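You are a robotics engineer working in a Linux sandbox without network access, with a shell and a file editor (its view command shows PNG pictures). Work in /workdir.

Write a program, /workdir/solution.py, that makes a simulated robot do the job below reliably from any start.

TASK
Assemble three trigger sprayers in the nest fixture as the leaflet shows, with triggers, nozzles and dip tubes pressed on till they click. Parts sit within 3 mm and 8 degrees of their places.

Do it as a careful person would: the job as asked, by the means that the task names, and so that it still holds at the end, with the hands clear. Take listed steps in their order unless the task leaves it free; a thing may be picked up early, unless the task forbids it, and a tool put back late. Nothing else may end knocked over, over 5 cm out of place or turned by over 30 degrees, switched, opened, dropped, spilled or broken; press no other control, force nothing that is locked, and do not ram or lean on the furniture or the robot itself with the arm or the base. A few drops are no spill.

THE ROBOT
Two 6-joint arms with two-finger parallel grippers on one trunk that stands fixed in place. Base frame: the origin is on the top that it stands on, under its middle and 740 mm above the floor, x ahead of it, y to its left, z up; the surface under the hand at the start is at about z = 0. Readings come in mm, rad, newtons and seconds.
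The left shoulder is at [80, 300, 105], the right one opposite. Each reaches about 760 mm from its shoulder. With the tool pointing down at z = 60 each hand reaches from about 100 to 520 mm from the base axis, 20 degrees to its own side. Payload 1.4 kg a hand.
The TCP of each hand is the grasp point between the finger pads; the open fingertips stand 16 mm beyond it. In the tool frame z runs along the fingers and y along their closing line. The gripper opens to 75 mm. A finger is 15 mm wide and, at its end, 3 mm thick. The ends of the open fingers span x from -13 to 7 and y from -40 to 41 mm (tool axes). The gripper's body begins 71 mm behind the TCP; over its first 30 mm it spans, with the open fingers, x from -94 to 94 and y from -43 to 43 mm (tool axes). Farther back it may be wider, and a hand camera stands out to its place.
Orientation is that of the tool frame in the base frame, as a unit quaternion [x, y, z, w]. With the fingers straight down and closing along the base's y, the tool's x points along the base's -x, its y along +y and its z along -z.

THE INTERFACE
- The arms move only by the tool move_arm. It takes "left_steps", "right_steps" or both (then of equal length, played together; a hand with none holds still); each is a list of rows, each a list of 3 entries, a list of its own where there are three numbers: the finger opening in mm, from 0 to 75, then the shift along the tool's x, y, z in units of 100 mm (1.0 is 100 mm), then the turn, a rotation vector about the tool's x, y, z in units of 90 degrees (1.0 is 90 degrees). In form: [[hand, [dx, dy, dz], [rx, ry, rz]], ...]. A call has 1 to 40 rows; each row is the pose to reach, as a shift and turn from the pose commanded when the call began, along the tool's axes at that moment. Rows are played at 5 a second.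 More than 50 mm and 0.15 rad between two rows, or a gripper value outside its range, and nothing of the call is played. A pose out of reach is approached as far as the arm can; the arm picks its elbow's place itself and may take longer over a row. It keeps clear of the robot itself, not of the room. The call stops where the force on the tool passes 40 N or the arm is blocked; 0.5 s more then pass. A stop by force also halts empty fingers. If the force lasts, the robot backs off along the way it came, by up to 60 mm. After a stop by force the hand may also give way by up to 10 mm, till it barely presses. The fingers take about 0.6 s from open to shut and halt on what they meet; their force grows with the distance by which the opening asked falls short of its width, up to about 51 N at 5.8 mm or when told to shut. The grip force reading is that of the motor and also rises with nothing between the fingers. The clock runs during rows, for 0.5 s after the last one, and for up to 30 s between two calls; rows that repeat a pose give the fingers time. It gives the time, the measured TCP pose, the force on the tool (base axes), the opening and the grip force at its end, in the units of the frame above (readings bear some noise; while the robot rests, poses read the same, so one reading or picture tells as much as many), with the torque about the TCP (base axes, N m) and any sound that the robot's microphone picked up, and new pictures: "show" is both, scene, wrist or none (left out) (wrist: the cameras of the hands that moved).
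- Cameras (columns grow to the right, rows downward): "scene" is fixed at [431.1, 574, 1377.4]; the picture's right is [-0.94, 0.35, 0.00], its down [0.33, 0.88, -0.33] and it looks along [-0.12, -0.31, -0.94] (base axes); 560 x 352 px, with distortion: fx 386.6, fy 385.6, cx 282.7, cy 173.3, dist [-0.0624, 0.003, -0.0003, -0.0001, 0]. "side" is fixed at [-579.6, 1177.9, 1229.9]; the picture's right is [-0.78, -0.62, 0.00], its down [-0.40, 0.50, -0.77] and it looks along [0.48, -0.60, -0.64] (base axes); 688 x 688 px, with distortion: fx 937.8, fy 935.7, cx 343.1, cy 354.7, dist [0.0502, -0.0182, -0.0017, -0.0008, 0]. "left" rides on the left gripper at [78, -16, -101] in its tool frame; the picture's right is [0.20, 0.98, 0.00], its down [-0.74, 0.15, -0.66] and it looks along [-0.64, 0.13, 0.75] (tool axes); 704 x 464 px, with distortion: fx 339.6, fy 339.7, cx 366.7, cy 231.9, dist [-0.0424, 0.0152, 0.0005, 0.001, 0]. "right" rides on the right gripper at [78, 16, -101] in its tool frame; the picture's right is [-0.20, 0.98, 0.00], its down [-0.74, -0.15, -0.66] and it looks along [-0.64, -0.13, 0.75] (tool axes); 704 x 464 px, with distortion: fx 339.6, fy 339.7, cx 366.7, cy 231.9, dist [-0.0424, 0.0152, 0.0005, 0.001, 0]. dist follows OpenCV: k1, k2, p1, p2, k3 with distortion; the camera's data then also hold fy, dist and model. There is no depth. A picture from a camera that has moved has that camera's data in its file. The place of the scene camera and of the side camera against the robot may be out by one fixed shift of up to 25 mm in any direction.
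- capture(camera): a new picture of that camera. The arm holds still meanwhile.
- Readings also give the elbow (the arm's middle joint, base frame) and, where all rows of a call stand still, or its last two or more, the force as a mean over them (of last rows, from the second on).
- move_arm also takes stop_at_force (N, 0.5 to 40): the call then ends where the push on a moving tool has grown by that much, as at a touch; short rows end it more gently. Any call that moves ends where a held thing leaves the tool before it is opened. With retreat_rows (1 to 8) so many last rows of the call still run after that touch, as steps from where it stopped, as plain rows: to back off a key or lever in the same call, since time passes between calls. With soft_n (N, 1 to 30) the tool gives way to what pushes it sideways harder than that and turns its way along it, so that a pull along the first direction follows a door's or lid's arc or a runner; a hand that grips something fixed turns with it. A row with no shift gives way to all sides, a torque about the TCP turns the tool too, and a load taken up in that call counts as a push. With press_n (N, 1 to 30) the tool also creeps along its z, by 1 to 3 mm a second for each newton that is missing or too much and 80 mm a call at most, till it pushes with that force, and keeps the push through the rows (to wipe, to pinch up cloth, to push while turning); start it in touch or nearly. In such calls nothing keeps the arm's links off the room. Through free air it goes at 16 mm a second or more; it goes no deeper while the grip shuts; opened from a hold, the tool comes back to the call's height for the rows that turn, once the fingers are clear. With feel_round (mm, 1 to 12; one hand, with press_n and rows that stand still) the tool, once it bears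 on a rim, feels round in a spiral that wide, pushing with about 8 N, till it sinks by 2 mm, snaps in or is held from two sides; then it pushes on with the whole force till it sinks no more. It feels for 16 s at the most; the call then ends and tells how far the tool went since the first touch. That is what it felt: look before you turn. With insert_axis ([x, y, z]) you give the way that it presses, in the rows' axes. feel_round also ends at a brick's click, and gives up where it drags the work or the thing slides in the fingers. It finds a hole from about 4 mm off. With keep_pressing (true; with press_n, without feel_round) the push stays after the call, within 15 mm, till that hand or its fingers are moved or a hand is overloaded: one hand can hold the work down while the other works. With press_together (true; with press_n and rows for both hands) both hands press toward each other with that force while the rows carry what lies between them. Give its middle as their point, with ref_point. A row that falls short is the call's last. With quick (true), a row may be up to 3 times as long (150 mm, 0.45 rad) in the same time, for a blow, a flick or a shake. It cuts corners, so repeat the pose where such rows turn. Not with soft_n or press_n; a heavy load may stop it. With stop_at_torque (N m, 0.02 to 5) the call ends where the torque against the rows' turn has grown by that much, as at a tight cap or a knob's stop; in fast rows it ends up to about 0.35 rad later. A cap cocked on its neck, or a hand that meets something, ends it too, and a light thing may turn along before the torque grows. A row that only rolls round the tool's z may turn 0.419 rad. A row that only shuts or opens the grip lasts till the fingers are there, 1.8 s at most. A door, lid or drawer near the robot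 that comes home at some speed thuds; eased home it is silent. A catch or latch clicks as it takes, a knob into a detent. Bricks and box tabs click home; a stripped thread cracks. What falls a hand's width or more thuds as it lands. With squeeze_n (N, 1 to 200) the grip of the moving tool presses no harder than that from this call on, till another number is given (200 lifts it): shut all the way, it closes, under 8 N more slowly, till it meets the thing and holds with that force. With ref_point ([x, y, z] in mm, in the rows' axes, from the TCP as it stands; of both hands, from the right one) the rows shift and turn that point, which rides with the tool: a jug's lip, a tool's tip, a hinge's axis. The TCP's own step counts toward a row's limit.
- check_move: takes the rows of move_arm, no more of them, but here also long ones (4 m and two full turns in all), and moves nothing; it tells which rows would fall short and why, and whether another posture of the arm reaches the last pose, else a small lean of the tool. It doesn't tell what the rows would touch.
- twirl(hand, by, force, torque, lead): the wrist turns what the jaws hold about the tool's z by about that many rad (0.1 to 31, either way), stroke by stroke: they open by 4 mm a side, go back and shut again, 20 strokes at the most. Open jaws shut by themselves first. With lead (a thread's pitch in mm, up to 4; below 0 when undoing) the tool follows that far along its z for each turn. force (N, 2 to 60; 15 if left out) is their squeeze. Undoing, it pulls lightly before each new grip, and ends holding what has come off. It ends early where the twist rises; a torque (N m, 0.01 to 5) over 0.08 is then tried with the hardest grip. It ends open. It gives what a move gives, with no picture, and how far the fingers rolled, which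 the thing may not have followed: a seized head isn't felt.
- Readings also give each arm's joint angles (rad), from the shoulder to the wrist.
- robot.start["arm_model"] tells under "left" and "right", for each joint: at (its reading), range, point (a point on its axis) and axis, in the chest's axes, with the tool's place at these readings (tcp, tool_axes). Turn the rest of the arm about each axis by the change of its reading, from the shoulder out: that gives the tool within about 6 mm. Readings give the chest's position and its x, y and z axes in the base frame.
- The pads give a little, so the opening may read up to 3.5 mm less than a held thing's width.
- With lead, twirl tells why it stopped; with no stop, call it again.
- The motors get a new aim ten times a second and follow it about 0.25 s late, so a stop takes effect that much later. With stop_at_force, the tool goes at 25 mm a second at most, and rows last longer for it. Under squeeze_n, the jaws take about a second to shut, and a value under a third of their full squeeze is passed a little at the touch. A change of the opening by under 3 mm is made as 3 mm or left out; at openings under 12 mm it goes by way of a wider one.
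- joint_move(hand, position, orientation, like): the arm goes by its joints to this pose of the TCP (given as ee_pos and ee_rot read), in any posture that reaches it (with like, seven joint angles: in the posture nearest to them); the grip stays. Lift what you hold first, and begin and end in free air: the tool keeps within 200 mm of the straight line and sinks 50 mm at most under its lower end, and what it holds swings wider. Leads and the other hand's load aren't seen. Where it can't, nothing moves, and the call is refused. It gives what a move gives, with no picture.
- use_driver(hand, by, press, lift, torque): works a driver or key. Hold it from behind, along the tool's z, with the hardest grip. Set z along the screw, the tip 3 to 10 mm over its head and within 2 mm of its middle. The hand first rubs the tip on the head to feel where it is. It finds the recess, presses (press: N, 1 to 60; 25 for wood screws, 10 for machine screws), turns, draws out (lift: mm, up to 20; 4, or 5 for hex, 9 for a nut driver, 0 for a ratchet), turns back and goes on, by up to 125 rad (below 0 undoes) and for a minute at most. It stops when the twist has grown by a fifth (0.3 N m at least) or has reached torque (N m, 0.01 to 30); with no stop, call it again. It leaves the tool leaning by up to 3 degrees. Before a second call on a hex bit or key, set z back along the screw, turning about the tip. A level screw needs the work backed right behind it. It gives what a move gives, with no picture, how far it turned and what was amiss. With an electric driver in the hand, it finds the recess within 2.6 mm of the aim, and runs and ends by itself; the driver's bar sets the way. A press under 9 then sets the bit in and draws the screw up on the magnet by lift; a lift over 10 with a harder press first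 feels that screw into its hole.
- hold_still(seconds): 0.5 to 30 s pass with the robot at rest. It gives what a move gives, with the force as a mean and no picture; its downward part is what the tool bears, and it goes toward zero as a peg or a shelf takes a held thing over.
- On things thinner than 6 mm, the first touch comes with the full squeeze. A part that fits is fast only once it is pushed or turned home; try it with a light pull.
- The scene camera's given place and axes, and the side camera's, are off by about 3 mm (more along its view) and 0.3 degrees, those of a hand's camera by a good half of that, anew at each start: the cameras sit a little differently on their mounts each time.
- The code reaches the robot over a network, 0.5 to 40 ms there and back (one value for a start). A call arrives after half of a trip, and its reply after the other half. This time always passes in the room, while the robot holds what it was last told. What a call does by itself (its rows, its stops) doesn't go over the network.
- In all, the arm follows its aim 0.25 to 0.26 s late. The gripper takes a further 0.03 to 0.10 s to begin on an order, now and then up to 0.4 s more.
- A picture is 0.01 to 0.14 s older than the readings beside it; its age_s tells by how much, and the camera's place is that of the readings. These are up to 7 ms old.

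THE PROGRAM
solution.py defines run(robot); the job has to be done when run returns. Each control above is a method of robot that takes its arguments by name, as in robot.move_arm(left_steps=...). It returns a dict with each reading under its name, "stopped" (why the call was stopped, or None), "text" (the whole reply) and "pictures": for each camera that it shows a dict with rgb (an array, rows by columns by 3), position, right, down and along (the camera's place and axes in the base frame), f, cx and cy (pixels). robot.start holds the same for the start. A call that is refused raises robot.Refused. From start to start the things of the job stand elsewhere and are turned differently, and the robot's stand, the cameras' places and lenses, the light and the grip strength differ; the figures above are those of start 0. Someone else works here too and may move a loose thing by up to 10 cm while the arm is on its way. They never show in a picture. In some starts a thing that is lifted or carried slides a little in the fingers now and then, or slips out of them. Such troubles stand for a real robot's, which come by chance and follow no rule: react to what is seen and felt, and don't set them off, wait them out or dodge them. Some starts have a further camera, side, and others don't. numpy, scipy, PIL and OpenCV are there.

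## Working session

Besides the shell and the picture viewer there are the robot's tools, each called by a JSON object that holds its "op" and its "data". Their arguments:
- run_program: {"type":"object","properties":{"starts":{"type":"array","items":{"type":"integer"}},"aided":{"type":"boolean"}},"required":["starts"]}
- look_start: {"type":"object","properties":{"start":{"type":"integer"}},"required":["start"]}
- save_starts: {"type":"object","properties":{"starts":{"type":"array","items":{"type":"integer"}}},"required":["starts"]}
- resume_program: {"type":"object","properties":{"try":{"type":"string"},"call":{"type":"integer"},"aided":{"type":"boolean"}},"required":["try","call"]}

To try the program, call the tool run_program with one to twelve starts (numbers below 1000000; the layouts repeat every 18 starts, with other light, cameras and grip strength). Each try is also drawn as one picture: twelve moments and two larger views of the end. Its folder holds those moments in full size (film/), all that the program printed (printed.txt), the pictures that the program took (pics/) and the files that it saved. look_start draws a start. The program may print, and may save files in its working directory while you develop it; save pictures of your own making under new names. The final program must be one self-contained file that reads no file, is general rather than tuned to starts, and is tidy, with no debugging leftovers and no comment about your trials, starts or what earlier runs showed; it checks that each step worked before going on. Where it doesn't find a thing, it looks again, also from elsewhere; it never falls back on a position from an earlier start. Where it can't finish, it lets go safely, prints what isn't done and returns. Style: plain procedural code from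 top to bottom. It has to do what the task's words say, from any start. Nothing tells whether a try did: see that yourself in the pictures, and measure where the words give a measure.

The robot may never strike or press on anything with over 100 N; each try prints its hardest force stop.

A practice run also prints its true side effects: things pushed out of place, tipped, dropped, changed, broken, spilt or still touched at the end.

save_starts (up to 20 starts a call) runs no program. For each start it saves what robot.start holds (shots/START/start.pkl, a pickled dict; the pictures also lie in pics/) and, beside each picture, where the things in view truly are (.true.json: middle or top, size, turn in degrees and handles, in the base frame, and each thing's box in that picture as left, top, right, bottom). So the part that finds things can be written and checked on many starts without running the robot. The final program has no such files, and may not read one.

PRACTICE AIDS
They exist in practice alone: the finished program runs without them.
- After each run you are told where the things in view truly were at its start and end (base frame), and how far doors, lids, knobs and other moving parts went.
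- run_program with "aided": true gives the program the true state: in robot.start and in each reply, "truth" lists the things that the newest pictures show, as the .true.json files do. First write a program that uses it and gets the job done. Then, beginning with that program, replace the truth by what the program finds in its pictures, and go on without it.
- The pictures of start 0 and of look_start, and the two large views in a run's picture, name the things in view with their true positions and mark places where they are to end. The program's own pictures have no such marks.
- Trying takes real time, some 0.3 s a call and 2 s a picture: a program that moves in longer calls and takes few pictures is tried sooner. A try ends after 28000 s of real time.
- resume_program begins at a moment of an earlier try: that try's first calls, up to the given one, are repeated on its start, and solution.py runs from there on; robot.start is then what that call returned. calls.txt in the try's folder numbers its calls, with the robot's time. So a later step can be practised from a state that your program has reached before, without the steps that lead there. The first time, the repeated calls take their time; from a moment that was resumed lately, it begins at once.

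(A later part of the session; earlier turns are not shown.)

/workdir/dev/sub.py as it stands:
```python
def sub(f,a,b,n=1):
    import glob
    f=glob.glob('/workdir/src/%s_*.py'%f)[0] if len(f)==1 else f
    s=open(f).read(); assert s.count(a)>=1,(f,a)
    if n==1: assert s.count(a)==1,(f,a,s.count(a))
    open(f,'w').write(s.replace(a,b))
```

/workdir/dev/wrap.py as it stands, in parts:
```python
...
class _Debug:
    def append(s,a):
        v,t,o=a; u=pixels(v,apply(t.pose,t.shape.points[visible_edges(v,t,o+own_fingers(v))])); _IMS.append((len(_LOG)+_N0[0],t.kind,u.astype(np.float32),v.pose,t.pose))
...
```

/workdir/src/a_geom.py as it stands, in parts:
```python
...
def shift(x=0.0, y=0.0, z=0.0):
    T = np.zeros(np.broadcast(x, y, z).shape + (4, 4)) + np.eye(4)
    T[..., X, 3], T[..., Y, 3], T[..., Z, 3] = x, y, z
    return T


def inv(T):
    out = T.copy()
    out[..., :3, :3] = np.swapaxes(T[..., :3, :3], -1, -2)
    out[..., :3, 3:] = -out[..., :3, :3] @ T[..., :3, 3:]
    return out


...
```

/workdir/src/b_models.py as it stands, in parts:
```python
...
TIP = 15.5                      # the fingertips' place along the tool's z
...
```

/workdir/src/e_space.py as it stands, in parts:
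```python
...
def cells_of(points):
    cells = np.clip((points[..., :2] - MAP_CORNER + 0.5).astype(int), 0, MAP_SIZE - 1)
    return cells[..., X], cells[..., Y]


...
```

```bash
cd /workdir && cat src/c_arm.py src/e_space.py
```

```text
# ---------------------------------------------------------------- the arms

UPPER_ARM, FOREARM, WRIST, ELBOW_BEND = 264.0, 252.24, 73.9, 0.24017
JOINT_MIN = np.array([-2.583, -1.536, 0.445, -1.536, 0.035, -2.059])    # the elbow is kept bent
JOINT_MAX = np.array([2.583, 2.059, 3.054, 1.536, 3.107, 2.059])
FRICTION = np.array([0.7, 3.0, 3.2, 8.5, 8.5, 10.0]) * 1e-3     # rad by which a joint trails
STIFFNESS = np.array([250, 300, 350, 17, 15, 10]) * 1e3         # N mm per rad
DRIFT = np.diag(spread(0.04, 5e-5) ** 2)                        # of the commanded pose, each move
CREEP = 5                                                       # mm a row, where a touch may come


def links(arm, q):
    """Frames of the six joints and of the tool."""
    q = np.moveaxis(np.asarray(q, float), -1, 0)
    s = arm.side
    steps = (shift(60, 300 * s, 104.9) @ turn(Z, -s * q[0]),
             shift(20) @ turn(Y, q[1]),
             shift(z=UPPER_ARM) @ turn(Y, q[2] - ELBOW_BEND),
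             shift(z=FOREARM) @ turn(Y, q[3] + ELBOW_BEND),
             shift(z=WRIST) @ turn(X, -s * (q[4] - np.pi / 2)),
             turn(Z, -s * q[5]),
             shift(44, 0, 166.4))
    frames = [steps[0]]
    for step in steps[1:]:
        frames.append(frames[-1] @ step)
    return frames


def tool_at(arm, q):
    return links(arm, q)[-1]


def joints_for(arm, T):
    """Joint angles for tool poses; beyond the elbow's limit where the arm is too short."""
    s = arm.side
    wrist = (shift(-60, -300 * s, -104.9) @ T @ shift(-44, 0, -166.4))[..., :3, 3]
    swing = np.arctan2(wrist[..., Y], wrist[..., X])
    M = turn(Z, -swing) @ T
    dip = np.arctan2(M[..., X, Z], M[..., Z, Z]) % (2 * np.pi)
    out = np.hypot(wrist[..., X], wrist[..., Y]) - 20 - WRIST * np.sin(dip)
    up = wrist[..., Z] - WRIST * np.cos(dip)
    fold = (out ** 2 + up ** 2 - UPPER_ARM ** 2 - FOREARM ** 2) / (2 * UPPER_ARM * FOREARM)
    elbow = np.arccos(np.clip(fold, -1, 1))
    lean = np.arctan2(out, up) - np.arctan2(FOREARM * np.sin(elbow),
                                            UPPER_ARM + FOREARM * np.cos(elbow))
    return np.stack([-s * swing, lean, elbow + ELBOW_BEND, dip - lean - elbow - ELBOW_BEND,
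                     np.pi / 2 + s * np.arcsin(np.clip(M[..., Y, Z], -1, 1)),
                     -s * np.arctan2(M[..., Y, X], M[..., Y, Y])], -1)


def leeway(arm, q):
    """How far the joints stay from their limits, both truly and as they are read."""
    both = np.array([q, q - arm.error[:6]])
    return np.minimum(both - JOINT_MIN, JOINT_MAX - both).min((0, -1))


def jacobian(arm, q, point=None):
    frames = links(arm, q)
    point = frames[-1][:3, 3] if point is None else point
    s = arm.side
    axes = np.array([sign * F[:3, k] for F, k, sign
                     in zip(frames, (Z, Y, Y, Y, X, Z), (-s, 1, 1, 1, -s, -s))])
    return np.vstack([np.cross(axes, point - np.array(frames[:6])[:, :3, 3]).T, axes.T])


def error_terms(arm, q, way):
    """How the true joint angles depart from those read: offsets, sag, gain and backlash."""
    frames = links(arm, q)
    weight = -0.013 * jacobian(arm, q, (frames[5] @ shift(z=15))[:3, 3])[Z]
    weight[:3] -= 0.010 * jacobian(arm, q, (frames[2] + frames[3])[:3, 3] / 2)[Z, :3]
    weight[:2] -= 0.006 * jacobian(arm, q, frames[2][:3, 3])[Z, :2]
    weight[3:] = -0.007 * jacobian(arm, q, (frames[5] @ shift(z=60))[:3, 3])[Z, 3:]
    return np.hstack([np.eye(6), np.diag(weight - [0, 8, 5, 0, 0, 0]),
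                      np.diag(q - [0, 0.3, 1.6, 1.0, 1.57, 0]), np.diag(way), np.zeros((6, 6))])


ERROR_UNITS = np.concatenate([np.full(24, DEG), spread(1, DEG)])
ERROR_MEAN = ERROR_UNITS * np.ravel([       # offset, sag, gain, backlash; the pose of the base
    [0, 0.75, -0.2, 0, 0, 0], [0, 0.04, 0.13, 0.85, 0.55, 0], [0, -0.05, -0.07, -0.06, -0.45, 0],
    [-0.11, -0.03, -0.01, -0.04, -0.06, -0.04], [-0.2, 0, 0.9, 0, -0.95, 0]])
ERROR_SPREAD = ERROR_UNITS * np.ravel([
    [0.5, 0.4, 0.5, 2.5, 2.5, 3.5], [0.01, 0.03, 0.04, 0.2, 0.15, 0.01], [0.1] * 6,
    [0.02] * 6, [1.0, 1.0, 0.7, 0.3, 0.4, 0.01]])


def base_pose(arm, error):
    """Where the arm truly stands, given that its readings are zeroed on the first pose."""
    tip = tool_at(arm, arm.first + error @ arm.first_terms.T)[..., :3, 3]
    return (nudge(shift(*tool_at(arm, arm.first)[:3, 3]), error[..., -6:])
            @ shift(*np.moveaxis(-tip, -1, 0)))


def set_error(arm, error):
    arm.error, arm.base = error, base_pose(arm, error)


def true_joints(arm):
    return arm.q + error_terms(arm, arm.q, arm.way) @ arm.error


def read_joints(arm, true, way):
    """The readings at which the joints truly stand at the given angles."""
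    return true - error_terms(arm, true - arm.error[:6], way) @ arm.error


def hand_at(arm, true):
    return arm.base @ tool_at(arm, true)


def reach(arm, T):
    """True joint angles for true tool poses."""
    return joints_for(arm, inv(arm.base) @ T)


def stretch(arm, T):
    """True joint angles for a pose, leaning it outward about the fingertips if the arm is short."""
    tips = T @ shift(z=TIP)
    axis = unit(np.cross(tips[:3, 3] - [60, 300 * arm.side, 0], [0, 0, 1]))
    leans = np.outer(np.arange(0, 10, 0.25) * DEG, [0, 0, 0, *axis])
    q = reach(arm, nudge(tips, leans) @ shift(z=-TIP))
    return q[np.minimum(leeway(arm, q), 0.03).argmax()]


def hand_now(arm):
    return hand_at(arm, true_joints(arm))


def reported_pose(reply, name):
    T = shift(*reply[name + "_ee_pos"])
    T[:3, :3] = Rotation.from_quat(reply[name + "_ee_rot"]).as_matrix()
    return T


def take_readings(arm, reply):
    """Merge the joint and pose readings, which are each a little noisy."""
    q = np.delete(np.array(reply[arm.name + "_joint angles"], float), 2)
    noise = spread(0.15, 0.0008)
    J = jacobian(arm, q) / noise[:, None]
    miss = gap(reported_pose(reply, arm.name), tool_at(arm, q)) / noise
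    arm.q = q + np.linalg.solve(J.T @ J + np.eye(6) / 0.0007 ** 2, J.T @ miss)
    arm.width = float(reply[arm.name + "_width"])
    arm.force = np.array(reply.get(arm.name + "_mean force", reply[arm.name + "_wrist_force"]))


def new_arm(name, side, start):
    arm = Record(name=name, side=side, way=np.zeros(6), doubt=DRIFT, opening=75.0, parked=False,
                 load=None, failures=[])
    take_readings(arm, start)
    arm.aim = tool_at(arm, arm.q)
    arm.mount = inv(arm.aim) @ camera_pose(start["pictures"][name])
    arm.first, arm.first_terms = arm.q, error_terms(arm, arm.q, arm.way)
    set_error(arm, ERROR_MEAN)
    return arm


def posture(arm, swing, out, up, lean, roll=0):
    """Joint angles for a hand swung outward, leaning away and rolled by so many degrees."""
    q = joints_for(arm, shift(60 + out, 300 * arm.side, up) @ turn(Y, np.pi - lean * DEG))
    return q + np.array([-swing, 0, 0, 0, 0, roll]) * DEG


def lever(T):
    """What a small shift and a small turn about the base's origin do to a pose."""
    H = np.eye(6)
    H[:3, 3:] = np.cross(np.eye(3), T[:3, 3]).T
    return H


def guess_aim(arm, rows):
    """A stop resets the commanded pose to about where the hand is, or where it left the rows."""
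    arm.aim = tool_at(arm, arm.q)
    line = [nudge(A, gap(B, A) * u) for A, B in zip(rows, rows[1:]) for u in np.linspace(0, 1, 25)]
    misses = [length(gap(T, arm.aim) / spread(6, 0.04)) for T in line]
    arm.aim = [arm.aim, *line][np.argmin([1, *misses])]
    unsure = np.linalg.solve(lever(arm.aim), np.diag(spread(4, 0.02)))
    arm.doubt = unsure @ unsure.T


def correct_aim(arm, miss):
    """Track the commanded pose, which a stop leaves in doubt, by how free moves miss their ends."""
    H = lever(arm.aim)
    weight = np.linalg.inv(H @ arm.doubt @ H.T + np.diag(spread(1, 0.005) ** 2))
    surprise = max(1, miss @ weight @ miss / 12)
    gain = arm.doubt @ H.T @ weight / surprise
    arm.aim = nudge(arm.aim, H @ gain @ miss)
    arm.doubt = arm.doubt - gain @ H @ arm.doubt + DRIFT
    if surprise > 2 and length(arm.force) < 5:
        arm.doubt += 0.02 * np.outer(*[np.linalg.solve(H, miss)] * 2)


def play(job, arm, aims, **options):
    """Command a run of joint angles, one a row. False if the robot cut it short."""
    poses = tool_at(arm, np.clip(aims, JOINT_MIN + 0.004, JOINT_MAX - 0.004))
    rows = []
    for before, after in zip([arm.aim, *poses], poses):
        step = gap(after, before)
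        parts = int(max(length(step[:3]) / 49, length(step[3:]) / 0.147)) + 1
        rows += [nudge(before, step * (k + 1) / parts) for k in range(parts)]
    for first in range(0, len(rows), 40):
        chunk = rows[first:first + 40]
        steps = [gap(inv(arm.aim) @ T, np.eye(4)) for T in chunk]
        try:
            job.reply = job.robot.move_arm(**options, **{arm.name + "_steps": [
                [float(arm.opening), (s[:3] / 100).tolist(), (s[3:] / (90 * DEG)).tolist()]
                for s in steps]})
        except job.robot.Refused:
            note("STOP refused")
            return False
        before = arm.q
        take_readings(arm, job.reply)
        arm.way = np.clip(arm.way + (arm.q - before) / 0.002, -1, 1)
        heard = job.reply["text"].partition("heard:")[2]
        job.clicks += heard.count("snap") + heard.count("click") - heard.count("pop")
        if job.reply["stopped"] or "out of reach" in job.reply["text"]:
            for each in job.arms if job.reply["stopped"] else [arm]:
                guess_aim(each, [arm.aim, *chunk] if each is arm else [])
            return False
        arm.aim = chunk[-1]
    return True


def follow(job, arm, route, pace=40.0, rest=1):
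    """Move through true joint angles at up to pace mm a row, leading each joint by its friction."""
    aims, at, way = [joints_for(arm, arm.aim)], arm.q, arm.way
    for before, after in zip([true_joints(arm), *route], route):
        way = np.where(np.abs(after - before) > 0.0015, np.sign(after - before), way)
        goal = read_joints(arm, after, way)
        aims += list(np.linspace(at, goal, 9) + np.clip(1.5 * (goal - at), -FRICTION, FRICTION))
        at = goal
    poses = tool_at(arm, aims)
    steps = gap(poses[1:], poses[:-1])
    gone = np.cumsum([0, *np.maximum(length(steps[:, :3]), 320 * length(steps[:, 3:])) + 1e-6])
    count = int(gone[-1] / pace) + 2
    speed = np.minimum(1, np.minimum(np.arange(count), np.arange(count)[::-1]) * 0.5 + 0.5)
    marks = np.concatenate([np.cumsum(speed) / speed.sum(), np.ones(rest)]) * gone[-1]
    if not play(job, arm, np.transpose([np.interp(marks, gone, a) for a in np.transpose(aims)])):
        miss = gap(tool_at(arm, arm.q), tool_at(arm, at)) / spread(5, 0.04)
        return not job.reply["stopped"] and length(miss) < 1
    note("miss", round(gone[-1]), gap(tool_at(arm, arm.q), tool_at(arm, at))[:3], (arm.q - at) * 1e3, arm.force)
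    if rest and pace > CREEP:
        correct_aim(arm, gap(tool_at(arm, arm.q), tool_at(arm, at)))
    return True


def set_fingers(job, arm, opening, rows=2, **options):
    arm.opening = float(np.clip(opening, 0, 75))
    return play(job, arm, [joints_for(arm, arm.aim)] * rows, **options)


def glide(job, arm, T, pace=15.0, rest=1):
    """Move the hand to a pose in a straight line."""
    now = hand_now(arm)
    step = gap(T, now)
    shares = np.linspace(0, 1, int(length(step[:3]) / 12) + 2)[1:]
    route = np.array([stretch(arm, nudge(now, share * step)) for share in shares])
    return leeway(arm, route).min() > -0.05 and follow(job, arm, route, pace, rest)


def arrive(job, arm, T, pace):
    """Glide to a pose. False unless the hand gets there, without coming down on something."""
    if not glide(job, arm, T, pace):
        return False
    miss = gap(hand_now(arm), T)[:3]
    return length(miss) < 7 and (miss[Z] < 2.5 or arm.force[Z] < 7)


# ---------------------------------------------------------------- keeping clear

MAP_CORNER, MAP_SIZE = np.array([-300, -800]), np.array([1200, 1800])
MARGINS = (1.5, 3, 6, 13)       # sideways room that the height maps allow for
LEVERS = np.array([300, 300, 300, 150, 120, 60])    # about how far each joint moves the hand
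PARKED = (65, 230, 165, 10)


def skin(solid, spacing):
    """Points spread over the faces and edges of a convex solid."""
    hull = ConvexHull(np.array(solid, float))
    mix = np.array([(a, b, 24 - a - b) for a in range(25) for b in range(25 - a)]) / 24
    points = (mix @ hull.points[hull.simplices]).reshape(-1, 3)
    planes = np.unique(hull.equations.round(2) + 0.0, axis=0, return_index=True)[1]
    faces = np.abs(points @ hull.equations[planes, :3].T + hull.equations[planes, 3]) < 0.01
    points, kept = points[np.argsort(-faces.sum(1), kind="stable")], []
    while len(points):
        kept.append(points[0])
        points = points[length(points - points[0]) > spacing]
    return np.array(kept)


def finger_skin():
    levels = [rect(back, front, inner, outer, z) for z, back, front, inner, outer in FINGER]
    return np.vstack([levels[0], skin(levels[0] + levels[1], 5), skin(levels[1] + levels[4], 10)])


FINGER_SKIN = finger_skin()
PALM_SKIN = np.vstack([skin(box(-96, 12, -47, 47, -100, -60), 14),
                       skin(box(-80, -8, -36, 36, -200, -100), 20),
                       skin(box(10, 72, -28, 28, -128, -108), 16),
                       skin(box(70, 102, -32, 32, -126, -93), 12)])
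BALL = unit(np.array(box(-1, 1, -1, 1, -1, 1) + ring(0, 0, 0, 1, count=4) + [(0, 0, -1)]))
HAND_BALLS = np.array([         # x, y, z, radius; y's share of the opening and of the arm's side
    (84, 0, -115, 13, 0, -21), (-20, 0, -77, 46, 0, 0), (-68, 6, -74, 28, 0.5, 0),
    (-76, -5, -68, 23, -0.5, 0), (-18, -4, -24, 23, 0.5, 0), (-13, 12, -34, 34, -0.5, 0)])


def height_map(things):
    """The height of the tallest thing over each square mm of the table."""
    heights = np.zeros(MAP_SIZE, np.uint8)
    for thing in things:
        for solid, planes in zip(thing.shape.solids, thing.shape.planes):
            cells = apply(thing.pose, solid)[:, :2] - MAP_CORNER
            low, high = np.clip([cells.min(0), cells.max(0) + 2], 0, MAP_SIZE).astype(int)
            x, y = np.ogrid[low[X]:high[X], low[Y]:high[Y]]
            top, bottom = 255.0, -1.0
            for a, b, c, d in planes @ inv(thing.pose):
                z = (0.3 - d - a * (x + MAP_CORNER[X]) - b * (y + MAP_CORNER[Y]))
                if c > -1e-3:
                    top = np.minimum(top, z / max(c, 1e-3))
                else:
                    bottom = np.maximum(bottom, z / c)
            patch = heights[low[X]:high[X], low[Y]:high[Y]]
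            patch[:] = np.maximum(patch, np.where(top >= np.minimum(bottom, 255), top, 0))
    return heights


def obstacles(job, without=None):
    """Height maps of all that is known, widened by each of the margins."""
    heights = np.maximum(job.floor, height_map([p for p in job.parts if p is not without]))
    return np.array([cv2.dilate(heights, (np.hypot(*np.ogrid[-13:14, -13:14]) <= margin)
                                .astype(np.uint8)) for margin in MARGINS])


def cells_of(points):
    cells = np.clip((points[..., :2] - MAP_CORNER + 0.5).astype(int), 0, MAP_SIZE - 1)
    return cells[..., X], cells[..., Y]


def elbow_room(arm, frames, opening):
    """How far the hand and wrist stay from the robot's mast, its feet and both upper arms."""
    y = 300 * arm.side
    joints = [frame[:, None, :3, 3] for frame in frames]
    across = np.reshape(opening, (-1, 1)) * HAND_BALLS[:, 4] + arm.side * HAND_BALLS[:, 5]
    centres = np.hstack([apply(frames[6], HAND_BALLS[:, :3] + across[..., None] * [0, 1, 0]),
                         *joints[3:5]])
    rooms = []
    for start, end, radius in (
            ((33, 0, 0), (-5, 0, 91), 36), ((-5, 0, 91), (-96, 0, 400), 24),
            *[((60, foot - 71, 48), (60, foot + 71, 48), 41) for foot in (y, -y)],
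            ((60, -y, 110), (60, -y, 370), 65), (joints[1], joints[2], 46)):
        rod, out = np.subtract(end, start), centres - start
        share = np.clip((out * rod).sum(-1) / length(rod) ** 2, 0, 1)
        rooms.append(length(out - share[..., None] * rod) - radius - [*HAND_BALLS[:, 3], 42, 42])
    return np.min(rooms, (0, 2))


def headroom(maps, arm, q, opening, load=None):
    """How far the hand stays above things, for each row of joint angles and each margin."""
    frames = [arm.base @ frame for frame in links(arm, q)]
    fingers = FINGER_SKIN + np.reshape(opening, (-1, 1, 1)) * [0, 0.5, 0]
    fine = apply(frames[6], np.hstack([fingers, fingers * [1, -1, 1]]))
    fine[..., Z] -= np.tile(np.interp(FINGER_SKIN[:, Z], (-60, TIP), (3, 0)), 2)
    if load is not None:
        fine = np.hstack([fine, apply(frames[6], load)])
    coarse = np.hstack([apply(frames[6], PALM_SKIN)]
                       + [frames[k][:, None, :3, 3] + 42 * BALL for k in (3, 4)])
    here, there = cells_of(fine), cells_of(coarse)
    rooms = np.minimum([(fine[..., Z] - heights[here]).min(1) for heights in maps], np.repeat(
        [(coarse[..., Z] - heights[there]).min(1) - 2 for heights in maps[2:]], 2, 0))
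    return np.minimum(rooms, elbow_room(arm, frames, opening) + 3).T


def way_cost(maps, arm, stops, opening, load, ends):
    """The length of a way through joint angles, plus a toll where it comes close to things."""
    size = np.abs(np.diff(stops, axis=0)) @ LEVERS
    q = np.vstack([np.linspace(a, b, int(s / 16) + 2) for a, b, s in zip(stops, stops[1:], size)])
    tools = hand_at(arm, q)
    apart = np.min([length(gap(tools, end) * spread(1, 100)) for end in ends], 0)
    room = headroom(maps, arm, q, opening, load)[np.arange(len(q)), np.digitize(apart, (8, 20, 45))]
    return size.sum() + 1000 * max(0, (np.minimum(0.25 * apart, 14) - room).max())


def raised(arm, q):
    """Postures above the given one and nearer to the shoulder."""
    T = hand_at(arm, q)
    foot = shift(60, 300 * arm.side) @ turn(Z, -arm.side * q[0])
    out, _, z = (inv(foot) @ T)[:3, 3]
    level = foot @ turn(Y, np.pi - np.array([20, 45]) * DEG) @ turn(Z, -arm.side * q[5])
    options = []
    for pull, height in ((0, z + 35), (0, 115), (40, 125), (0, 150), (100, 150), (out - 260, 165)):
        poses = np.array([T, *level])
        poses[:, :3, 3] = T[:3, 3] - pull * foot[:3, X] + [0, 0, max(0, height - z)]
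        options += [option for option in reach(arm, poses) if leeway(arm, option) > 0.05][:2]
    return options


def travel(job, arm, goal, opening=None):
    """Go to the given joint angles round whatever stands in the way, with the other arm parked."""
    if leeway(arm, goal) < -0.15:
        return False
    for other in job.arms:
        if other is not arm:
            park(job, other)
    if opening is not None and opening < arm.opening:
        set_fingers(job, arm, opening, 1)   # the robot avoids itself by a call's first opening
    arm.opening = opening or arm.opening
    maps, start = obstacles(job), true_joints(arm)
    load = arm.load and apply(arm.load.held, arm.load.shape.points[::8])
    common = max(arm.opening, arm.width), load, hand_at(arm, [start, goal])
    best = way_cost(maps, arm, [start, goal], *common), [goal]
    if best[0] > np.abs(goal - start) @ LEVERS + 1:
        ups, downs = ([(0, end)] + [(way_cost(maps, arm, [end, q], *common), q)
                                    for q in raised(arm, end)] for end in (start, goal))
        ways = [(a + b, np.abs(up - down) @ LEVERS, up, down) for a, up in ups for b, down in downs]
        for cost, size, up, down in sorted(ways, key=lambda way: way[0] + way[1]):
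            if cost + size < best[0]:
                cost += way_cost(maps, arm, [up, down], *common)
                best = min(best, (cost, [up, down, goal]), key=lambda way: way[0])
    note("travel", arm.name, round(best[0]), len(best[1]))
    arm.parked = False
    return follow(job, arm, best[1])


def park(job, arm):
    if not arm.parked:
        arm.parked = True
        travel(job, arm, posture(arm, *PARKED))
        arm.parked = True
```

```bash
cd /workdir && cat dev/t26.py; echo ------; cat dev/t25.py; echo -----; cat dev/x_drop.py; echo ----; cat dev/build.sh; echo ----; cat dev/sub.py; echo ---; cat dev/res.py; ls; ls runs | tail -30
```

```text
from t14 import *
import tracemalloc
for ck in (151,155):
    job=ckjob('035_start185',ck); part=[p for p in job.parts if p.kind=='body' and p.nest is None][0]; maps=obstacles(job,part); G=GRIPS['body']
    c=pick_costs(maps,job.arms[0],G,part.pose[None],True)[0]
    print(ck,[(float(w),float(t),round(float(c[(G.widths==w)&(G.tolls==t)].min()),1)) for w,t in sorted(set(zip(G.widths,G.tolls)))])
    P=pinches(part); c=pick_costs(maps,job.arms[0],P,part.pose[None],True)[0]
    for k in np.argsort(c)[:4]: print('  pinch',c[k].round(1),P.widths[k].round(1),P.tolls[k].round(1),P.poses[k][:3,1].round(2))
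    p=plan_moves(job,part,open_nests(job,'body')); print('  moves',p.cost,p.take,p.width); p=next_move(job,[part],open_nests(job,'body')); print('  next',p.cost,p.width)
for kind in RESTS:
    q=[p for p in job.parts if p.kind==kind and p.nest is None][0]
    for f in (plan_sweep,plan_removal):
        tracemalloc.start(); f(job,q); print(kind,f.__name__,tracemalloc.get_traced_memory()[1]>>20,'MB',end='; '); tracemalloc.stop()
------
from t14 import *
import off,json,time
def pic(f): return {**json.load(open(f[:-3]+'json')),'rgb':cv2.imread(f)[:,:,::-1].copy()}
def bare_views(run,idx,job):
    d='runs/%s/pics/'%run; F=sorted((f for f in glob.glob(d+'*.png') if not os.path.basename(f).startswith('000')),key=lambda f:int(os.path.basename(f).split('_')[0])); V=[]
    for k in idx:
        a=job.arms['right' in F[k]]; m=inv(tool_at(a,a.first))@camera_pose(pic(d+'000_%s.png'%a.name)); p=pic(F[k])
        a.q=joints_for(a,camera_pose(p)@inv(m)); a.way=np.zeros(6); a.width=75.; a.load=None; V.append(new_view(a,p))
    return V
if __name__=='__main__':
    n0,L,CK,IMS=pickle.load(open('runs/034_start210/log.pkl','rb')); ims=[]
    off.note=lambda *a: print('    ',*[np.round(x,2) if not isinstance(x,str) else x for x in a]) if a[0]=='candidate' and a[-1]>0 or a[0]=='racked' and a[-1]>.2 else 0
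    for idx,keep in ((range(-80,-78),0),(range(-80,-76),0),(range(-76,-72),0),(range(-57,-54),1),(range(-54,-50),1),(range(-36,-32),1),(range(-16,-12),1),(range(-9,-5),1)):
        job=ckjob('034_start210',max(CK)); job.mistakes=[]
        job.parts=[p for p in job.parts if p.kind!='tube' or p.nest==2 or p.nest==1 and keep]; n=len(job.parts)
        V=bare_views('033_start210',idx,job); t=time.time(); find_parts(job,V,'tube',len(V),LIKELY)
        print(idx,[(middle_of(p).round(),p.pose[:3,0].round(2),round(p.belief,2)) for p in job.parts[n:]],round(time.time()-t,1))
        if job.parts[n:]: ims+=[overlay(clearest_views(V,middle_of(job.parts[-1]),job.furniture,1)[0],job.parts[-1:],300,crop=job.parts[-1:])]
    mont(ims,4,'view/a.png')
-----


# ---- practice only: let go of some loads on the way, to exercise the recovery
_travel, _play = travel, play
_D = Record(rng=None, now=False, count=0)
class _Opener:
    def __init__(s, r, w): s.r, s.w, s.Refused = r, w, r.Refused
    def move_arm(s, **k):
        for key in k:
            if key.endswith('_steps'):
                for row in k[key][-5:]: row[0] = s.w
        return s.r.move_arm(**k)
def travel(job, arm, goal, opening=None):
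    if _D.rng is None: _D.rng = np.random.default_rng(int(job.robot.start['pictures']['left']['rgb'].sum()))
    if arm.load and _D.count < 4 and _D.rng.random() < 0.2:
        _D.now = True
    return _travel(job, arm, goal, opening)
def play(job, arm, aims, **options):
    if not (_D.now and arm.load and len(aims) > 6): return _play(job, arm, aims, **options)
    _D.now = False; _D.count += 1
    k = _D.rng.integers(0, min(len(aims), 25)); aims = np.vstack([aims, [aims[-1]] * 5])[:k + 5]
    robot = job.robot; job.robot = _Opener(robot, float(min(75, arm.width + 8)))
    _play(job, arm, aims); job.robot = robot
    note("DROPPED", arm.load.kind, hand_now(arm)[:3, 3])
    set_fingers(job, arm, 0, 4)
    return False
----
#!/bin/sh
cd /workdir; cat src/*.py "$@" dev/wrap.py > solution.py
----
def sub(f,a,b,n=1):
    import glob
    f=glob.glob('/workdir/src/%s_*.py'%f)[0] if len(f)==1 else f
    s=open(f).read(); assert s.count(a)>=1,(f,a)
    if n==1: assert s.count(a)==1,(f,a,s.count(a))
    open(f,'w').write(s.replace(a,b))
---
"""dev/res.py RUN CALL : append the checkpoint to solution.py, for resume_program"""
import sys,pickle,base64
n0,L,CK,IMS=pickle.load(open('/workdir/runs/%s/log.pkl'%sys.argv[1],'rb')); c=int(sys.argv[2])
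open('/workdir/solution.py','a').write('_RESUME=(%d,%r)\n'%(c,base64.b64encode(CK[c])))
dev
pics
runs
shots
solution.py
src
start0
view
033_start205
033_start206
033_start207
033_start208
033_start209
033_start210
033_start211
034_start210
035_start185
035_start186
035_start187
035_start188
035_start189
035_start190
035_start194
035_start195
035_start196
035_start197
036_start212
036_start213
036_start214
036_start215
036_start216
036_start217
036_start250001
036_start31415
036_start5006
036_start604812
036_start77780
036_start999981
```

```bash
cd /workdir/dev && cat > p.py <<'EOF'
from sub import sub
sub('i','''    path = middle + points[::4] * [0.7, 0.7, 1] + strokes[:, :, None]
    free = np.mean(path[..., Z] < maps[0][cells_of(path)] - 2.0, 2) < 0.05
''','''    core = middle + points[::len(points) // 150 + 1] * [0.7, 0.7, 1]
    free = np.array([np.mean(core[:, Z] < maps[0][cells_of(core + by[:, None])] - 2.0, 1) < 0.05
                     for by in strokes])
''')
EOF
python3 p.py; cat t14.py; cat ck.py; cat off.py | head -40; cd ..; OMP_NUM_THREADS=1 python3 dev/t26.py
```

```text
from ck import *
def views_at(run,calls,job):
    n0,L,CK,IMS=pickle.load(open('runs/%s/log.pkl'%run,'rb'))
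    caps=[i+1 for i,(n,k,r) in enumerate(L) if r.get('pictures')]
    files=sorted((f for f in glob.glob('runs/'+run+'/pics/*.png') if not os.path.basename(f).startswith('000') and 'scene' not in f),key=lambda f:int(os.path.basename(f).split('_')[0]))[-len(caps):]
    V=[]
    for c in calls:
        if c not in caps: continue
        r=L[c-1][2]; cam=list(r['pictures'])[0]; a=job.arms[cam=='right']; take_readings(a,r); a.load=None
        V.append(new_view(a,{**r['pictures'][cam],'rgb':cv2.imread(files[caps.index(c)])[:,:,::-1].copy()})); V[-1].call=c
    return V
if __name__=='__main__':
    job=ckjob('027_start147',232); job.parts=[p for p in job.parts if p.kind!='piston' or p.nest is not None]
    V=views_at('027_start147',[232,279],job); ims=[]
    for v in V:
        e=evidence(v,'piston',job.furniture+job.parts)
        ims+=[v.rgb[::-1,::-1].copy(),np.dstack([((e+1)*127).astype(np.uint8)]*3)[::-1,::-1].copy()]
    mont(ims,2,'view/a.png')
"""load a checkpoint as a job"""
import sys; sys.path.insert(0,'/workdir/dev')
from off import *
import zlib
def ckjob(run,call):
    n0,L,CK,IMS=pickle.load(open('/workdir/runs/%s/log.pkl'%run,'rb'))
    k=max(c for c in CK if c<=call); c=pickle.loads(zlib.decompress(CK[k]))
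    job=Record(arms=[Record(**{**a,'sample':Record(**a['sample'])}) for a in c['arms']],table=c['table'],debug=[],clues=[],clicks=0,mistakes=[],last_seen=dict.fromkeys(SEATS,MIDDLE))
    job.furniture,job.parts=([Record(**{**vars(new_thing(t['kind'],t['pose'])),**t}) for t in c[k]] for k in('furniture','parts')); job.floor=height_map(job.furniture)
    job.fixture=[t for t in job.furniture if t.kind=='fixture'][0]
    return job
"""offline helpers around src/*"""
import sys,glob,pickle,time,os; sys.path.insert(0,'/workdir/dev')
for f in sorted(glob.glob('/workdir/src/*.py')): exec(compile(open(f).read(),f,'exec'))
from vw import mont
from mock import truth
np.set_printoptions(linewidth=200,suppress=True,precision=2)
RUNS=sorted(glob.glob('/workdir/runs/011_*'))
def nominal(s):
    T=shift(77.6,-16*s,-101.5); T[:3,:3]=Rotation.from_matrix(np.array([[.2*s,.98,0],[-.74,.15*s,-.66],[-.64,.13*s,.75]]).T).as_matrix(); return nudge(T,[0,0,0,0,0,-.0035*s])
def load_views(run):
    L=pickle.load(open(run+'/log.pkl','rb'))
    arms={n:Record(name=n,side=s,error=ERROR_MEAN.copy(),mount=nominal(s),trim=np.eye(4),table_colour=np.log([88,113,143])) for n,s in(('left',1),('right',-1))}; V=[]
    for a in arms.values(): a.first=np.array([0.003,0.435,1.272,1.429,1.56,0.0]); a.first_terms=error_terms(a,a.first,np.zeros(6)); set_error(a,ERROR_MEAN)
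    for r in L:
        a=arms[r['h']]; a.q,a.way,a.width=r['q'],r['way'],r['w']; V.append(new_view(a,r['raw']))
    return list(arms.values()),V
def overlay(v,things,size=500,pad=15,gamma=.7,crop=None,dots=True):
    U=[pixels(v,apply(t.pose,t.shape.points[visible_edges(v,t,list(things)+own_fingers(v))])) for t in things]
    A=np.array([[0,0],v.size]) if crop is None else pixels(v,np.vstack([apply(t.pose,t.shape.corners) for t in crop])).clip(0,v.size)
    if crop is None: pad=0
    lo,hi=A.min(0)-pad,A.max(0)+pad; s=size/(hi-lo).max()
    im=cv2.warpAffine(v.rgb,np.array([[-s,0,s*hi[0]],[0,-s,s*hi[1]]]),tuple(((hi-lo)*s).astype(int).tolist()),flags=cv2.INTER_CUBIC)
    im=((im/255.)**gamma*255).astype(np.uint8)
    if dots:
      for k,u in enumerate(U):
        for x,y in (hi-u)*s: cv2.circle(im,(int(x*16),int(y*16)),8,[(255,0,0),(0,255,0),(255,255,0),(255,0,255)][k%4],-1,cv2.LINE_AA,4)
    return im
def mosaic(V,x0=-80,x1=720,y0=-450,y1=780,s=1.,z=0,T=np.eye(4)):
    Yg,Xg=np.meshgrid(np.arange(y1,y0,-1/s),np.arange(x1,x0,-1/s)); P=apply(T,np.stack([Xg,Yg,Xg*0+z],-1))
    acc=0;W=1e-12
    for v in V:
        uv=pixels(v,P); m=~silhouette(v,own_fingers(v),5); m[360:]=0; d=v.pose[:3,3]-P
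        w=value_at(m,uv)*(d[...,2]/length(d)*200/length(d))**6
        acc=acc+cv2.remap(v.rgb,uv.astype(np.float32),None,cv2.INTER_LINEAR)*w[...,None]; W=W+w
    return ((acc/W[...,None]/255)**.7*255).astype(np.uint8)
def calibrated(run,f='dev/cal1.pkl'):
    arms,V=load_views(run); c=pickle.load(open('/workdir/'+f,'rb'))[run]
    for a,(m,e) in zip(arms,c[0]): a.mount=m; set_error(a,e)
    for v,p in zip(V,c[1]): place_camera(v); v.pose=p
    return arms,V,c[2]
151 [(9.9, 8.0, 14.2), (27.0, 0.0, inf), (27.0, 1.0, inf), (30.8, 5.0, inf), (63.0, 3.0, inf)]
  pinch 12.2 54.1 9.6 [-0.75 -0.54  0.39]
  pinch inf 47.1 14.2 [-0.48  0.84  0.25]
  pinch inf 41.7 14.1 [-0.48  0.84  0.25]
  pinch inf 45.7 18.5 [-0.48  0.84  0.25]
  moves 38.681873160286315 14.190759186593855 9.9
  next 38.681873160286315 9.9
155 [(9.9, 8.0, 16.2), (27.0, 0.0, inf), (27.0, 1.0, inf), (30.8, 5.0, inf), (63.0, 3.0, inf)]
  pinch 12.0 54.1 9.5 [-0.74 -0.55  0.39]
  pinch inf 41.7 14.5 [-0.48  0.84  0.25]
  pinch inf 45.7 19.0 [-0.48  0.84  0.25]
  pinch inf 52.0 18.2 [-0.48  0.84  0.25]
  moves 40.70367567977118 16.20539448063468 9.9
  next 11.97921241035745 54.069219381653056
body plan_sweep 63 MB; body plan_removal 18 MB; tube plan_sweep 61 MB; tube plan_removal 20 MB; trigger plan_sweep 65 MB; trigger plan_removal 18 MB; nozzle plan_sweep 69 MB; nozzle plan_removal 19 MB; piston plan_sweep 55 MB; piston plan_removal 22 MB; 
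```

```bash
cd /workdir && cat dev/pv.py; cat dev/vf.py; cat dev/wrap.py; cat runs/036_start212/printed.txt | tail -30; ls runs/036_start212
```

```text
"""pv.py cols width run:index ... (index into the wrist pictures; cN = by call number)"""
import sys,glob,os,cv2,numpy as np
cols,w=int(sys.argv[1]),int(sys.argv[2]); ims=[]
for a in sys.argv[3:]:
    run,ks=a.split(':'); F=sorted((f for f in glob.glob('runs/%s/pics/*.png'%run) if not os.path.basename(f).startswith('000')),key=lambda f:int(os.path.basename(f).split('_')[0])); N=np.array([int(os.path.basename(f).split('_')[0]) for f in F])
    for k in ks.split(','):
        k=int(np.searchsorted(N,int(k[1:].split('+')[0])))+int((k+'+0').split('+')[1]) if k[0]=='c' else int(k)
        im=cv2.resize(cv2.imread(F[k])[::-1,::-1],(w,w*464//704),interpolation=cv2.INTER_AREA); cv2.putText(im,'%s %d'%(run[-3:],N[k]),(2,12),0,.45,(0,255,255)); ims.append(im)
ims+=[ims[0]*0]*(-len(ims)%cols); cv2.imwrite('view/a.png',np.vstack([np.hstack(ims[i:i+cols]) for i in range(0,len(ims),cols)]))
"""vf.py RUN start:x:y ... -> timeline of pictures + crops of the seated pistons"""
import sys,glob,json,os,numpy as np,cv2
run=sys.argv[1]; rows=[]
for a in sys.argv[2:]:
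    s,x,y=map(int,a.split(':')); d='runs/%s_start%d/pics/'%(run,s); T=[]
    for f in sorted(glob.glob(d+'*.json'),key=lambda f:int(os.path.basename(f).split('_')[0])):
        n,c=os.path.basename(f)[:-5].split('_')
        if n=='000' or c not in('left','right'): continue
        j=json.load(open(f)); R=np.array([j['right'],j['down'],j['along']]).T; p=np.array(j['position']); g=1 if c=='left' else -1
        M=np.array([[.2*g,.98,0],[-.74,.15*g,-.66],[-.64,.13*g,.75]]); tip=p+R@M@(np.array([0,0,13])-[78,-16*g,-101])
        k=int(round((tip[1]-y)/85)); at=abs(k)<2 and abs(tip[1]-y-85*k)<40 and 48<tip[2]<135
        ch='abc'[k+1] if at and -75<tip[0]-x<45 else 'g' if tip[2]<50 else '.'
        T.append((ch,f,R,p,j,k,int(n)))
    line=''.join(t[0] for t in T); print(s,line[20:]); row=[]
    for ch in 'abc':
        ends=[i for i in range(2,len(T)-1) if line[i-2:i+1]==ch*3 and line[i+1]!=ch]
        _,f,R,p,j,k,n=T[(ends+[0,0])[1]]; v=R.T@(np.array([x-4.5,y+85*k,71])-p); u=v[:2]/v[2]*j['f']+[j['cx'],j['cy']]
        im=cv2.resize(cv2.getRectSubPix(cv2.imread(f[:-4]+'png'),(100,100),tuple(u)),(130,130))[::-1,::-1].copy()
        cv2.putText(im,'%d %s %d'%(s,ch,n),(2,11),0,.4,(0,255,255)); row.append(im)
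    rows.append(np.hstack(row))
rows+=[rows[0]*0]*(-len(rows)%3)
cv2.imwrite('view/a.png',np.vstack([np.hstack(rows[i:i+3]) for i in range(0,len(rows),3)]))

# ---- development wrapper
import pickle as _pickle, time as _time, traceback as _tb, zlib as _zlib, base64 as _b64
_LOG=[]; _NOTES=[]; _CK={}; _N0=[0]; _IMS=[]; _RESUME=None
def _plain(r,drop=()): return {k:v for k,v in vars(r).items() if k not in drop}
def note(*a):
    if a[0]=='checkpoint':
        j=a[1]; _CK[len(_LOG)+_N0[0]]=_zlib.compress(_pickle.dumps(dict(arms=[{**_plain(x,('sample',)),'sample':_plain(x.sample,('arm','rgb','gx','gy','colours'))} for x in j.arms],
            furniture=[_plain(t,('shape',)) for t in j.furniture],parts=[_plain(t,('shape',)) for t in j.parts],table=j.table))); a=a[:1]
    _NOTES.append('%d %s'%(len(_LOG)+_N0[0],' '.join(np.array2string(x,precision=1,suppress_small=True,max_line_width=300) if isinstance(x,np.ndarray) else '%.2f'%x if isinstance(x,float) else str(x) for x in a)))
class _Debug:
    def append(s,a):
        v,t,o=a; u=pixels(v,apply(t.pose,t.shape.points[visible_edges(v,t,o+own_fingers(v))])); _IMS.append((len(_LOG)+_N0[0],t.kind,u.astype(np.float32),v.pose,t.pose))
class _Proxy:
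    def __init__(s,r): s._r=r; s.start=r.start; s.Refused=r.Refused
    def __getattr__(s,n):
        def f(**k):
            r=getattr(s._r,n)(**k); _LOG.append((n,k,{**r,'pictures':{c:{x:y for x,y in p.items() if x!='rgb'} for c,p in (r.get('pictures') or {}).items()}}))
            odd=[l for l in r['text'].split('\n') if not l.startswith(('left_','right_','chest','t:','taken','left joints','right joints','stops so far'))]
            if r.get('stopped') or odd: note('STOP' if r.get('stopped') else 'REPLY',r.get('stopped'),odd)
            return r
        return f
_run=run; _survey=survey
def survey(job):
    job.debug=_Debug()
    if not _RESUME: return _survey(job)
    c=_pickle.loads(_zlib.decompress(_b64.b64decode(_RESUME[1]))); _N0[0]=_RESUME[0]
    job.arms=[Record(**{**a,'sample':Record(**a['sample'])}) for a in c['arms']]; job.table=c['table']
    job.furniture,job.parts=([Record(**{**vars(new_thing(t['kind'],t['pose'])),**t}) for t in c[k]] for k in('furniture','parts')); job.floor=height_map(job.furniture)
def _verdict(robot):
    dots=[n.split()[-1][:4] for a,n in zip(_NOTES,_NOTES[1:]) if ' result piston' in a and ' dot ' in n]
    if not robot.start.get('truth'): return 'seated dots %s'%dots
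    T=robot.capture(camera='scene')['truth']; B=[t for t in T if 'body' in t['name']]; bad=[]
    P={}
    for n,k,r in _LOG:
        for t in r.get('truth') or []:
            if t['name']!='leaflet' and t['centre'][2]>42:
                for i,b in enumerate(B):
                    if abs(t['centre'][1]-b['centre'][1])<25 and -95<t['centre'][0]-b['centre'][0]<30: P[t['name'].split()[-1],i]=t
    for t in T:
        for i,b in enumerate(B):
            if t['name']!='leaflet' and abs(t['centre'][1]-b['centre'][1])<25 and -95<t['centre'][0]-b['centre'][0]<30 and t['centre'][2]>30: P[t['name'].split()[-1],i]=t
    for i,b in enumerate(B):
        x=round((b['centre'][0]-21.5)/50)*50+21.5
        for k,dx,z,tilt in(('body',0,51,0),('piston',-4.5,61,0),('trigger',-1.5,76,0),('nozzle',13.5,84,0),('tube',-78,45,90)):
            t=P.get((k,i))
            if not t or length(np.array(t['centre'])-[x+dx,b['centre'][1],z])>2.3 or abs(t['tilt']-tilt)>4 or k not in('piston','tube') and abs((t['yaw']+90+45)%(90 if k=='nozzle' else 360)-45)>5: bad.append((k,t and (t['centre'],t['tilt'],t['yaw'])))
    return 'VERDICT %s %s'%('OK' if len(B)==3 and not bad else ('BAD',len(B),bad),dots)
def run(robot):
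    t=_time.process_time()
    if _RESUME: globals()['new_arm']=lambda *a:None
    try: _run(_Proxy(robot))
    except Exception: _NOTES.append(_tb.format_exc()); print(_tb.format_exc()[-600:])
    try: print(_verdict(robot))
    except Exception: print(_tb.format_exc()[-300:])
    _pickle.dump((_N0[0],_LOG,_CK,_IMS),open('log.pkl','wb')); open('notes.txt','w').write('\n'.join(_NOTES)+'\n')
    print('calls',len(_LOG),'pics',sum(bool(r.get('pictures')) for n,k,r in _LOG),'cpu',round(_time.process_time()-t),'MB',__import__('resource').getrusage(0).ru_maxrss//1024,*['%s:%s'%(k,','.join(n.split()[0] for n in _NOTES if k in n)) for k in ('DROPPED','SWEEP','FORGET','FAILED','RETRY','SLID','PUT ASIDE','MAKE ROOM','BODY OFF','FLIPPED','UPSIDE','WEDGED','REGRIP','out of reach','STOP') if any(k in n for n in _NOTES)])
calls.txt
film
film.png
pics
printed.txt
solution.py
```

```bash
cd /workdir/dev && cat > p.py <<'EOF'
from sub import sub
sub('i','''            toll = 6 + abs(slide) + np.ptp(y[near]) - (high - low) + 15 * skew / (high - low)
            grip = inv(part.pose) @ tips @ shift(0, (low + high) / 2, -TIP)
            grips.append((grip, high - low, toll))
''','''            width = high - low
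            toll = max(6, width / 3) + abs(slide) + np.ptp(y[near]) - width + 15 * skew / width
            grips.append((inv(part.pose) @ tips @ shift(0, low + width / 2, -TIP), width, toll))
''')
EOF
python3 p.py; cd ..; python3 dev/pv.py 3 560 036_start212:-15,-14,-13,-12,-11,-10; tail -75 runs/036_start212/calls.txt | cut -c1-150
```

```text
508 794.9 s move_arm
509 795.6 s move_arm
510 797.0 s move_arm
511 799.4 s move_arm
512 800.1 s move_arm
513 801.9 s move_arm
514 802.6 s move_arm
515 804.3 s move_arm
516 805.5 s move_arm
517 806.6 s move_arm
518 807.9 s move_arm
519 809.4 s move_arm
520 810.9 s move_arm
521 812.4 s move_arm
522 814.0 s move_arm
523 815.5 s move_arm
524 817.0 s move_arm
525 818.3 s move_arm
526 819.4 s move_arm
527 820.9 s move_arm
528 822.0 s move_arm
529 822.8 s move_arm
530 826.4 s move_arm
531 827.1 s move_arm
532 828.2 s move_arm
533 829.5 s move_arm
534 832.4 s move_arm
535 833.1 s move_arm
536 834.5 s move_arm
537 835.8 s move_arm
538 837.0 s move_arm
539 838.3 s move_arm
540 839.0 s move_arm
541 840.6 s move_arm
542 844.4 s move_arm
543 845.1 s move_arm
544 847.0 s move_arm
545 848.3 s move_arm
546 849.5 s move_arm
547 850.8 s move_arm
548 851.9 s move_arm
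549 853.4 s move_arm
550 855.3 s move_arm
551 856.1 s move_arm
552 857.1 s move_arm
553 858.6 s move_arm
554 861.4 s move_arm
555 862.1 s move_arm
556 863.4 s move_arm
557 864.6 s move_arm
558 865.9 s move_arm
559 867.2 s move_arm
560 867.9 s move_arm
561 869.5 s move_arm
562 872.5 s move_arm
563 873.2 s move_arm
564 874.9 s move_arm
565 875.6 s move_arm
566 877.4 s move_arm
567 878.7 s move_arm
568 879.8 s move_arm
569 880.9 s move_arm
570 882.4 s move_arm
571 883.9 s move_arm
572 885.4 s move_arm
573 886.9 s move_arm
574 888.5 s move_arm
575 890.0 s move_arm
576 891.5 s move_arm
577 892.6 s move_arm
578 893.9 s move_arm
579 895.2 s move_arm
580 896.5 s move_arm
581 897.2 s move_arm
582 902.3 s move_arm
```

View /workdir/view/a.png

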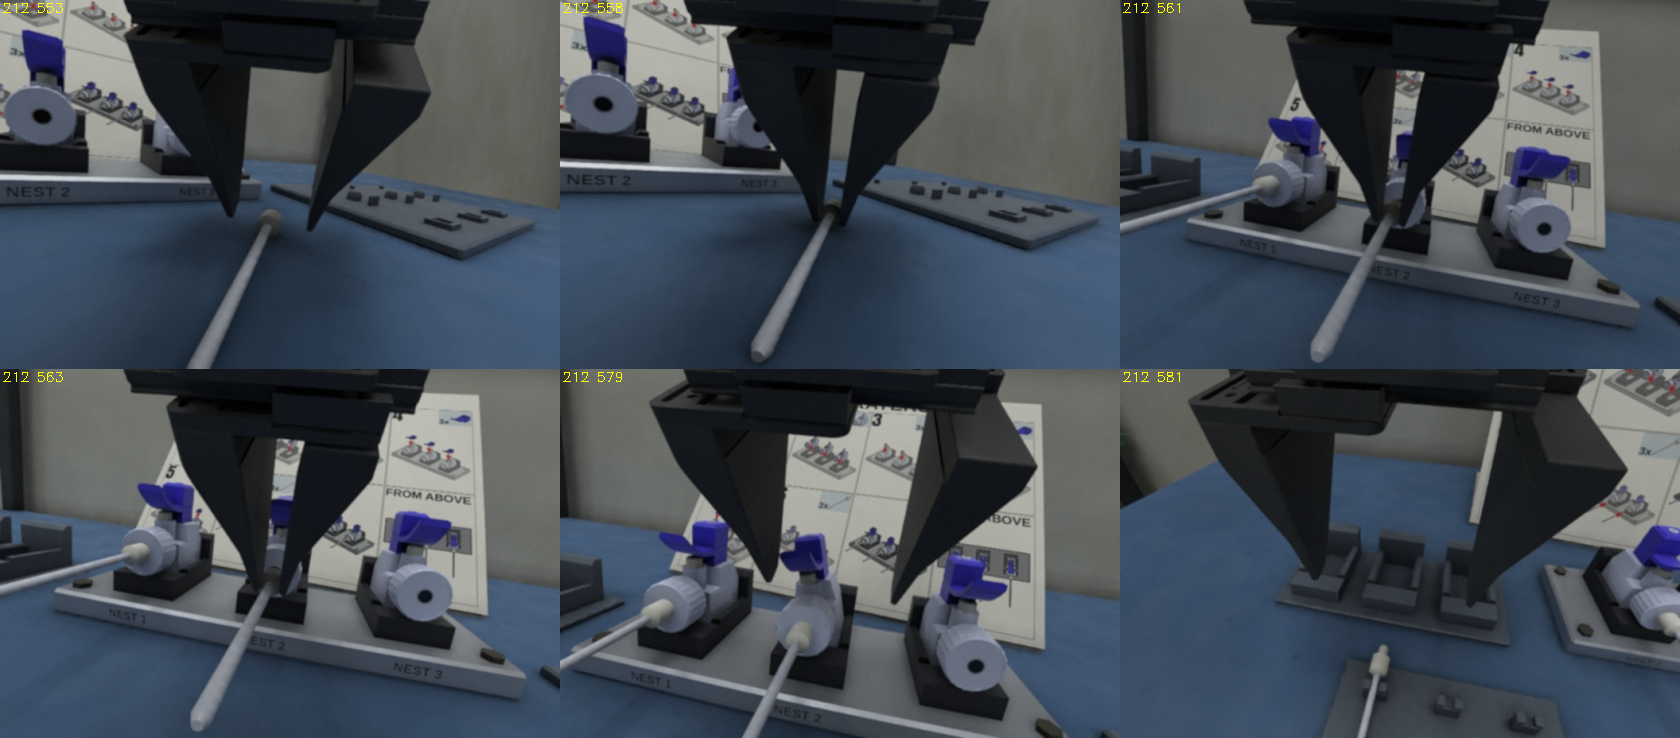

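```bash
cd /workdir && grep -n -A14 '"body"' src/b_models.py | head -70; grep -n -i -B1 -A16 'def fixture\|"fixture"' src/b_models.py | head -70; grep -n "^TIP\|^FINGER\|^POST\|^COLLAR\|PLATE\b.*=\|NEST_PITCH.*=" -A2 src/b_models.py | head -30
```

```text
202:          "body": body_shape(), "piston": piston_shape(), "trigger": trigger_shape(),
203-          "nozzle": nozzle_shape(), "tube": tube_shape(), "body tray": body_tray_shape(),
204-          "rack": rack_shape(), "parts tray": parts_tray_shape(), "leaflet": leaflet_shape(),
205-          "stand": stand_shape()}
206-
207-
106-
107:def fixture_shape():
108-    bolts = [ring(x, y, PLATE, 6, count=6) + ring(x, y, PLATE + 3.4, 6, count=6)
109-             for x in (-36.5, 36.5) for y in (-128, 128)]
110-    return shape([plate(48.55, 140.05, PLATE, 2.1)] + pockets(NEST_PITCH, PLATE) + bolts, step=3)
111-
112-
113-def lathe(axis, x, z, *steps):
114-    """A round solid from pairs of (place along the axis, radius)."""
115-    return sum((ring(x, 0, at, r) if axis == Z else ring(at, 0, z, r, X) for at, r in steps), [])
116-
117-
118-def body_tray_shape():
119-    return shape([plate(44.2, 102, 6, 1.5)], step=3, bulk=[
120-        box(*span, y - 24, y + 24, 6, top)
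121-        for y in (-66, 0, 66) for span, top in (((-36, 26), 23.5), ((26, 38), 44.5))])
122-
123-
--
200-
201:SHAPES = {"finger+": finger_shape(1), "finger-": finger_shape(-1), "fixture": fixture_shape(),
202-          "body": body_shape(), "piston": piston_shape(), "trigger": trigger_shape(),
203-          "nozzle": nozzle_shape(), "tube": tube_shape(), "body tray": body_tray_shape(),
204-          "rack": rack_shape(), "parts tray": parts_tray_shape(), "leaflet": leaflet_shape(),
205-          "stand": stand_shape()}
206-
207-
72:TIP = 15.5                      # the fingertips' place along the tool's z
73:FINGER = np.array([             # z, back, front, inner face, outer face
74-    [TIP, -5.95, 6.1, -0.09, 2.85], [-11.1, -29.1, 6.1, 0.75, 7.65],
75-    [-42, -57, 6.5, 2.83, 20.3], [-52, -68, 6.6, 3.5, 23.5], [-70, -94, 6.6, 3.5, 23.5]])
--
87:NEST_PITCH, PLATE = 85.0, 16.0
88-
89-
--
108:    bolts = [ring(x, y, PLATE, 6, count=6) + ring(x, y, PLATE + 3.4, 6, count=6)
109-             for x in (-36.5, 36.5) for y in (-128, 128)]
110:    return shape([plate(48.55, 140.05, PLATE, 2.1)] + pockets(NEST_PITCH, PLATE) + bolts, step=3)
111-
112-
--
153:POST, BORE, COLLAR = 3.57, -14.46, 30.0     # a body's x of post and bore, and z of its collar
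154-
155-
```

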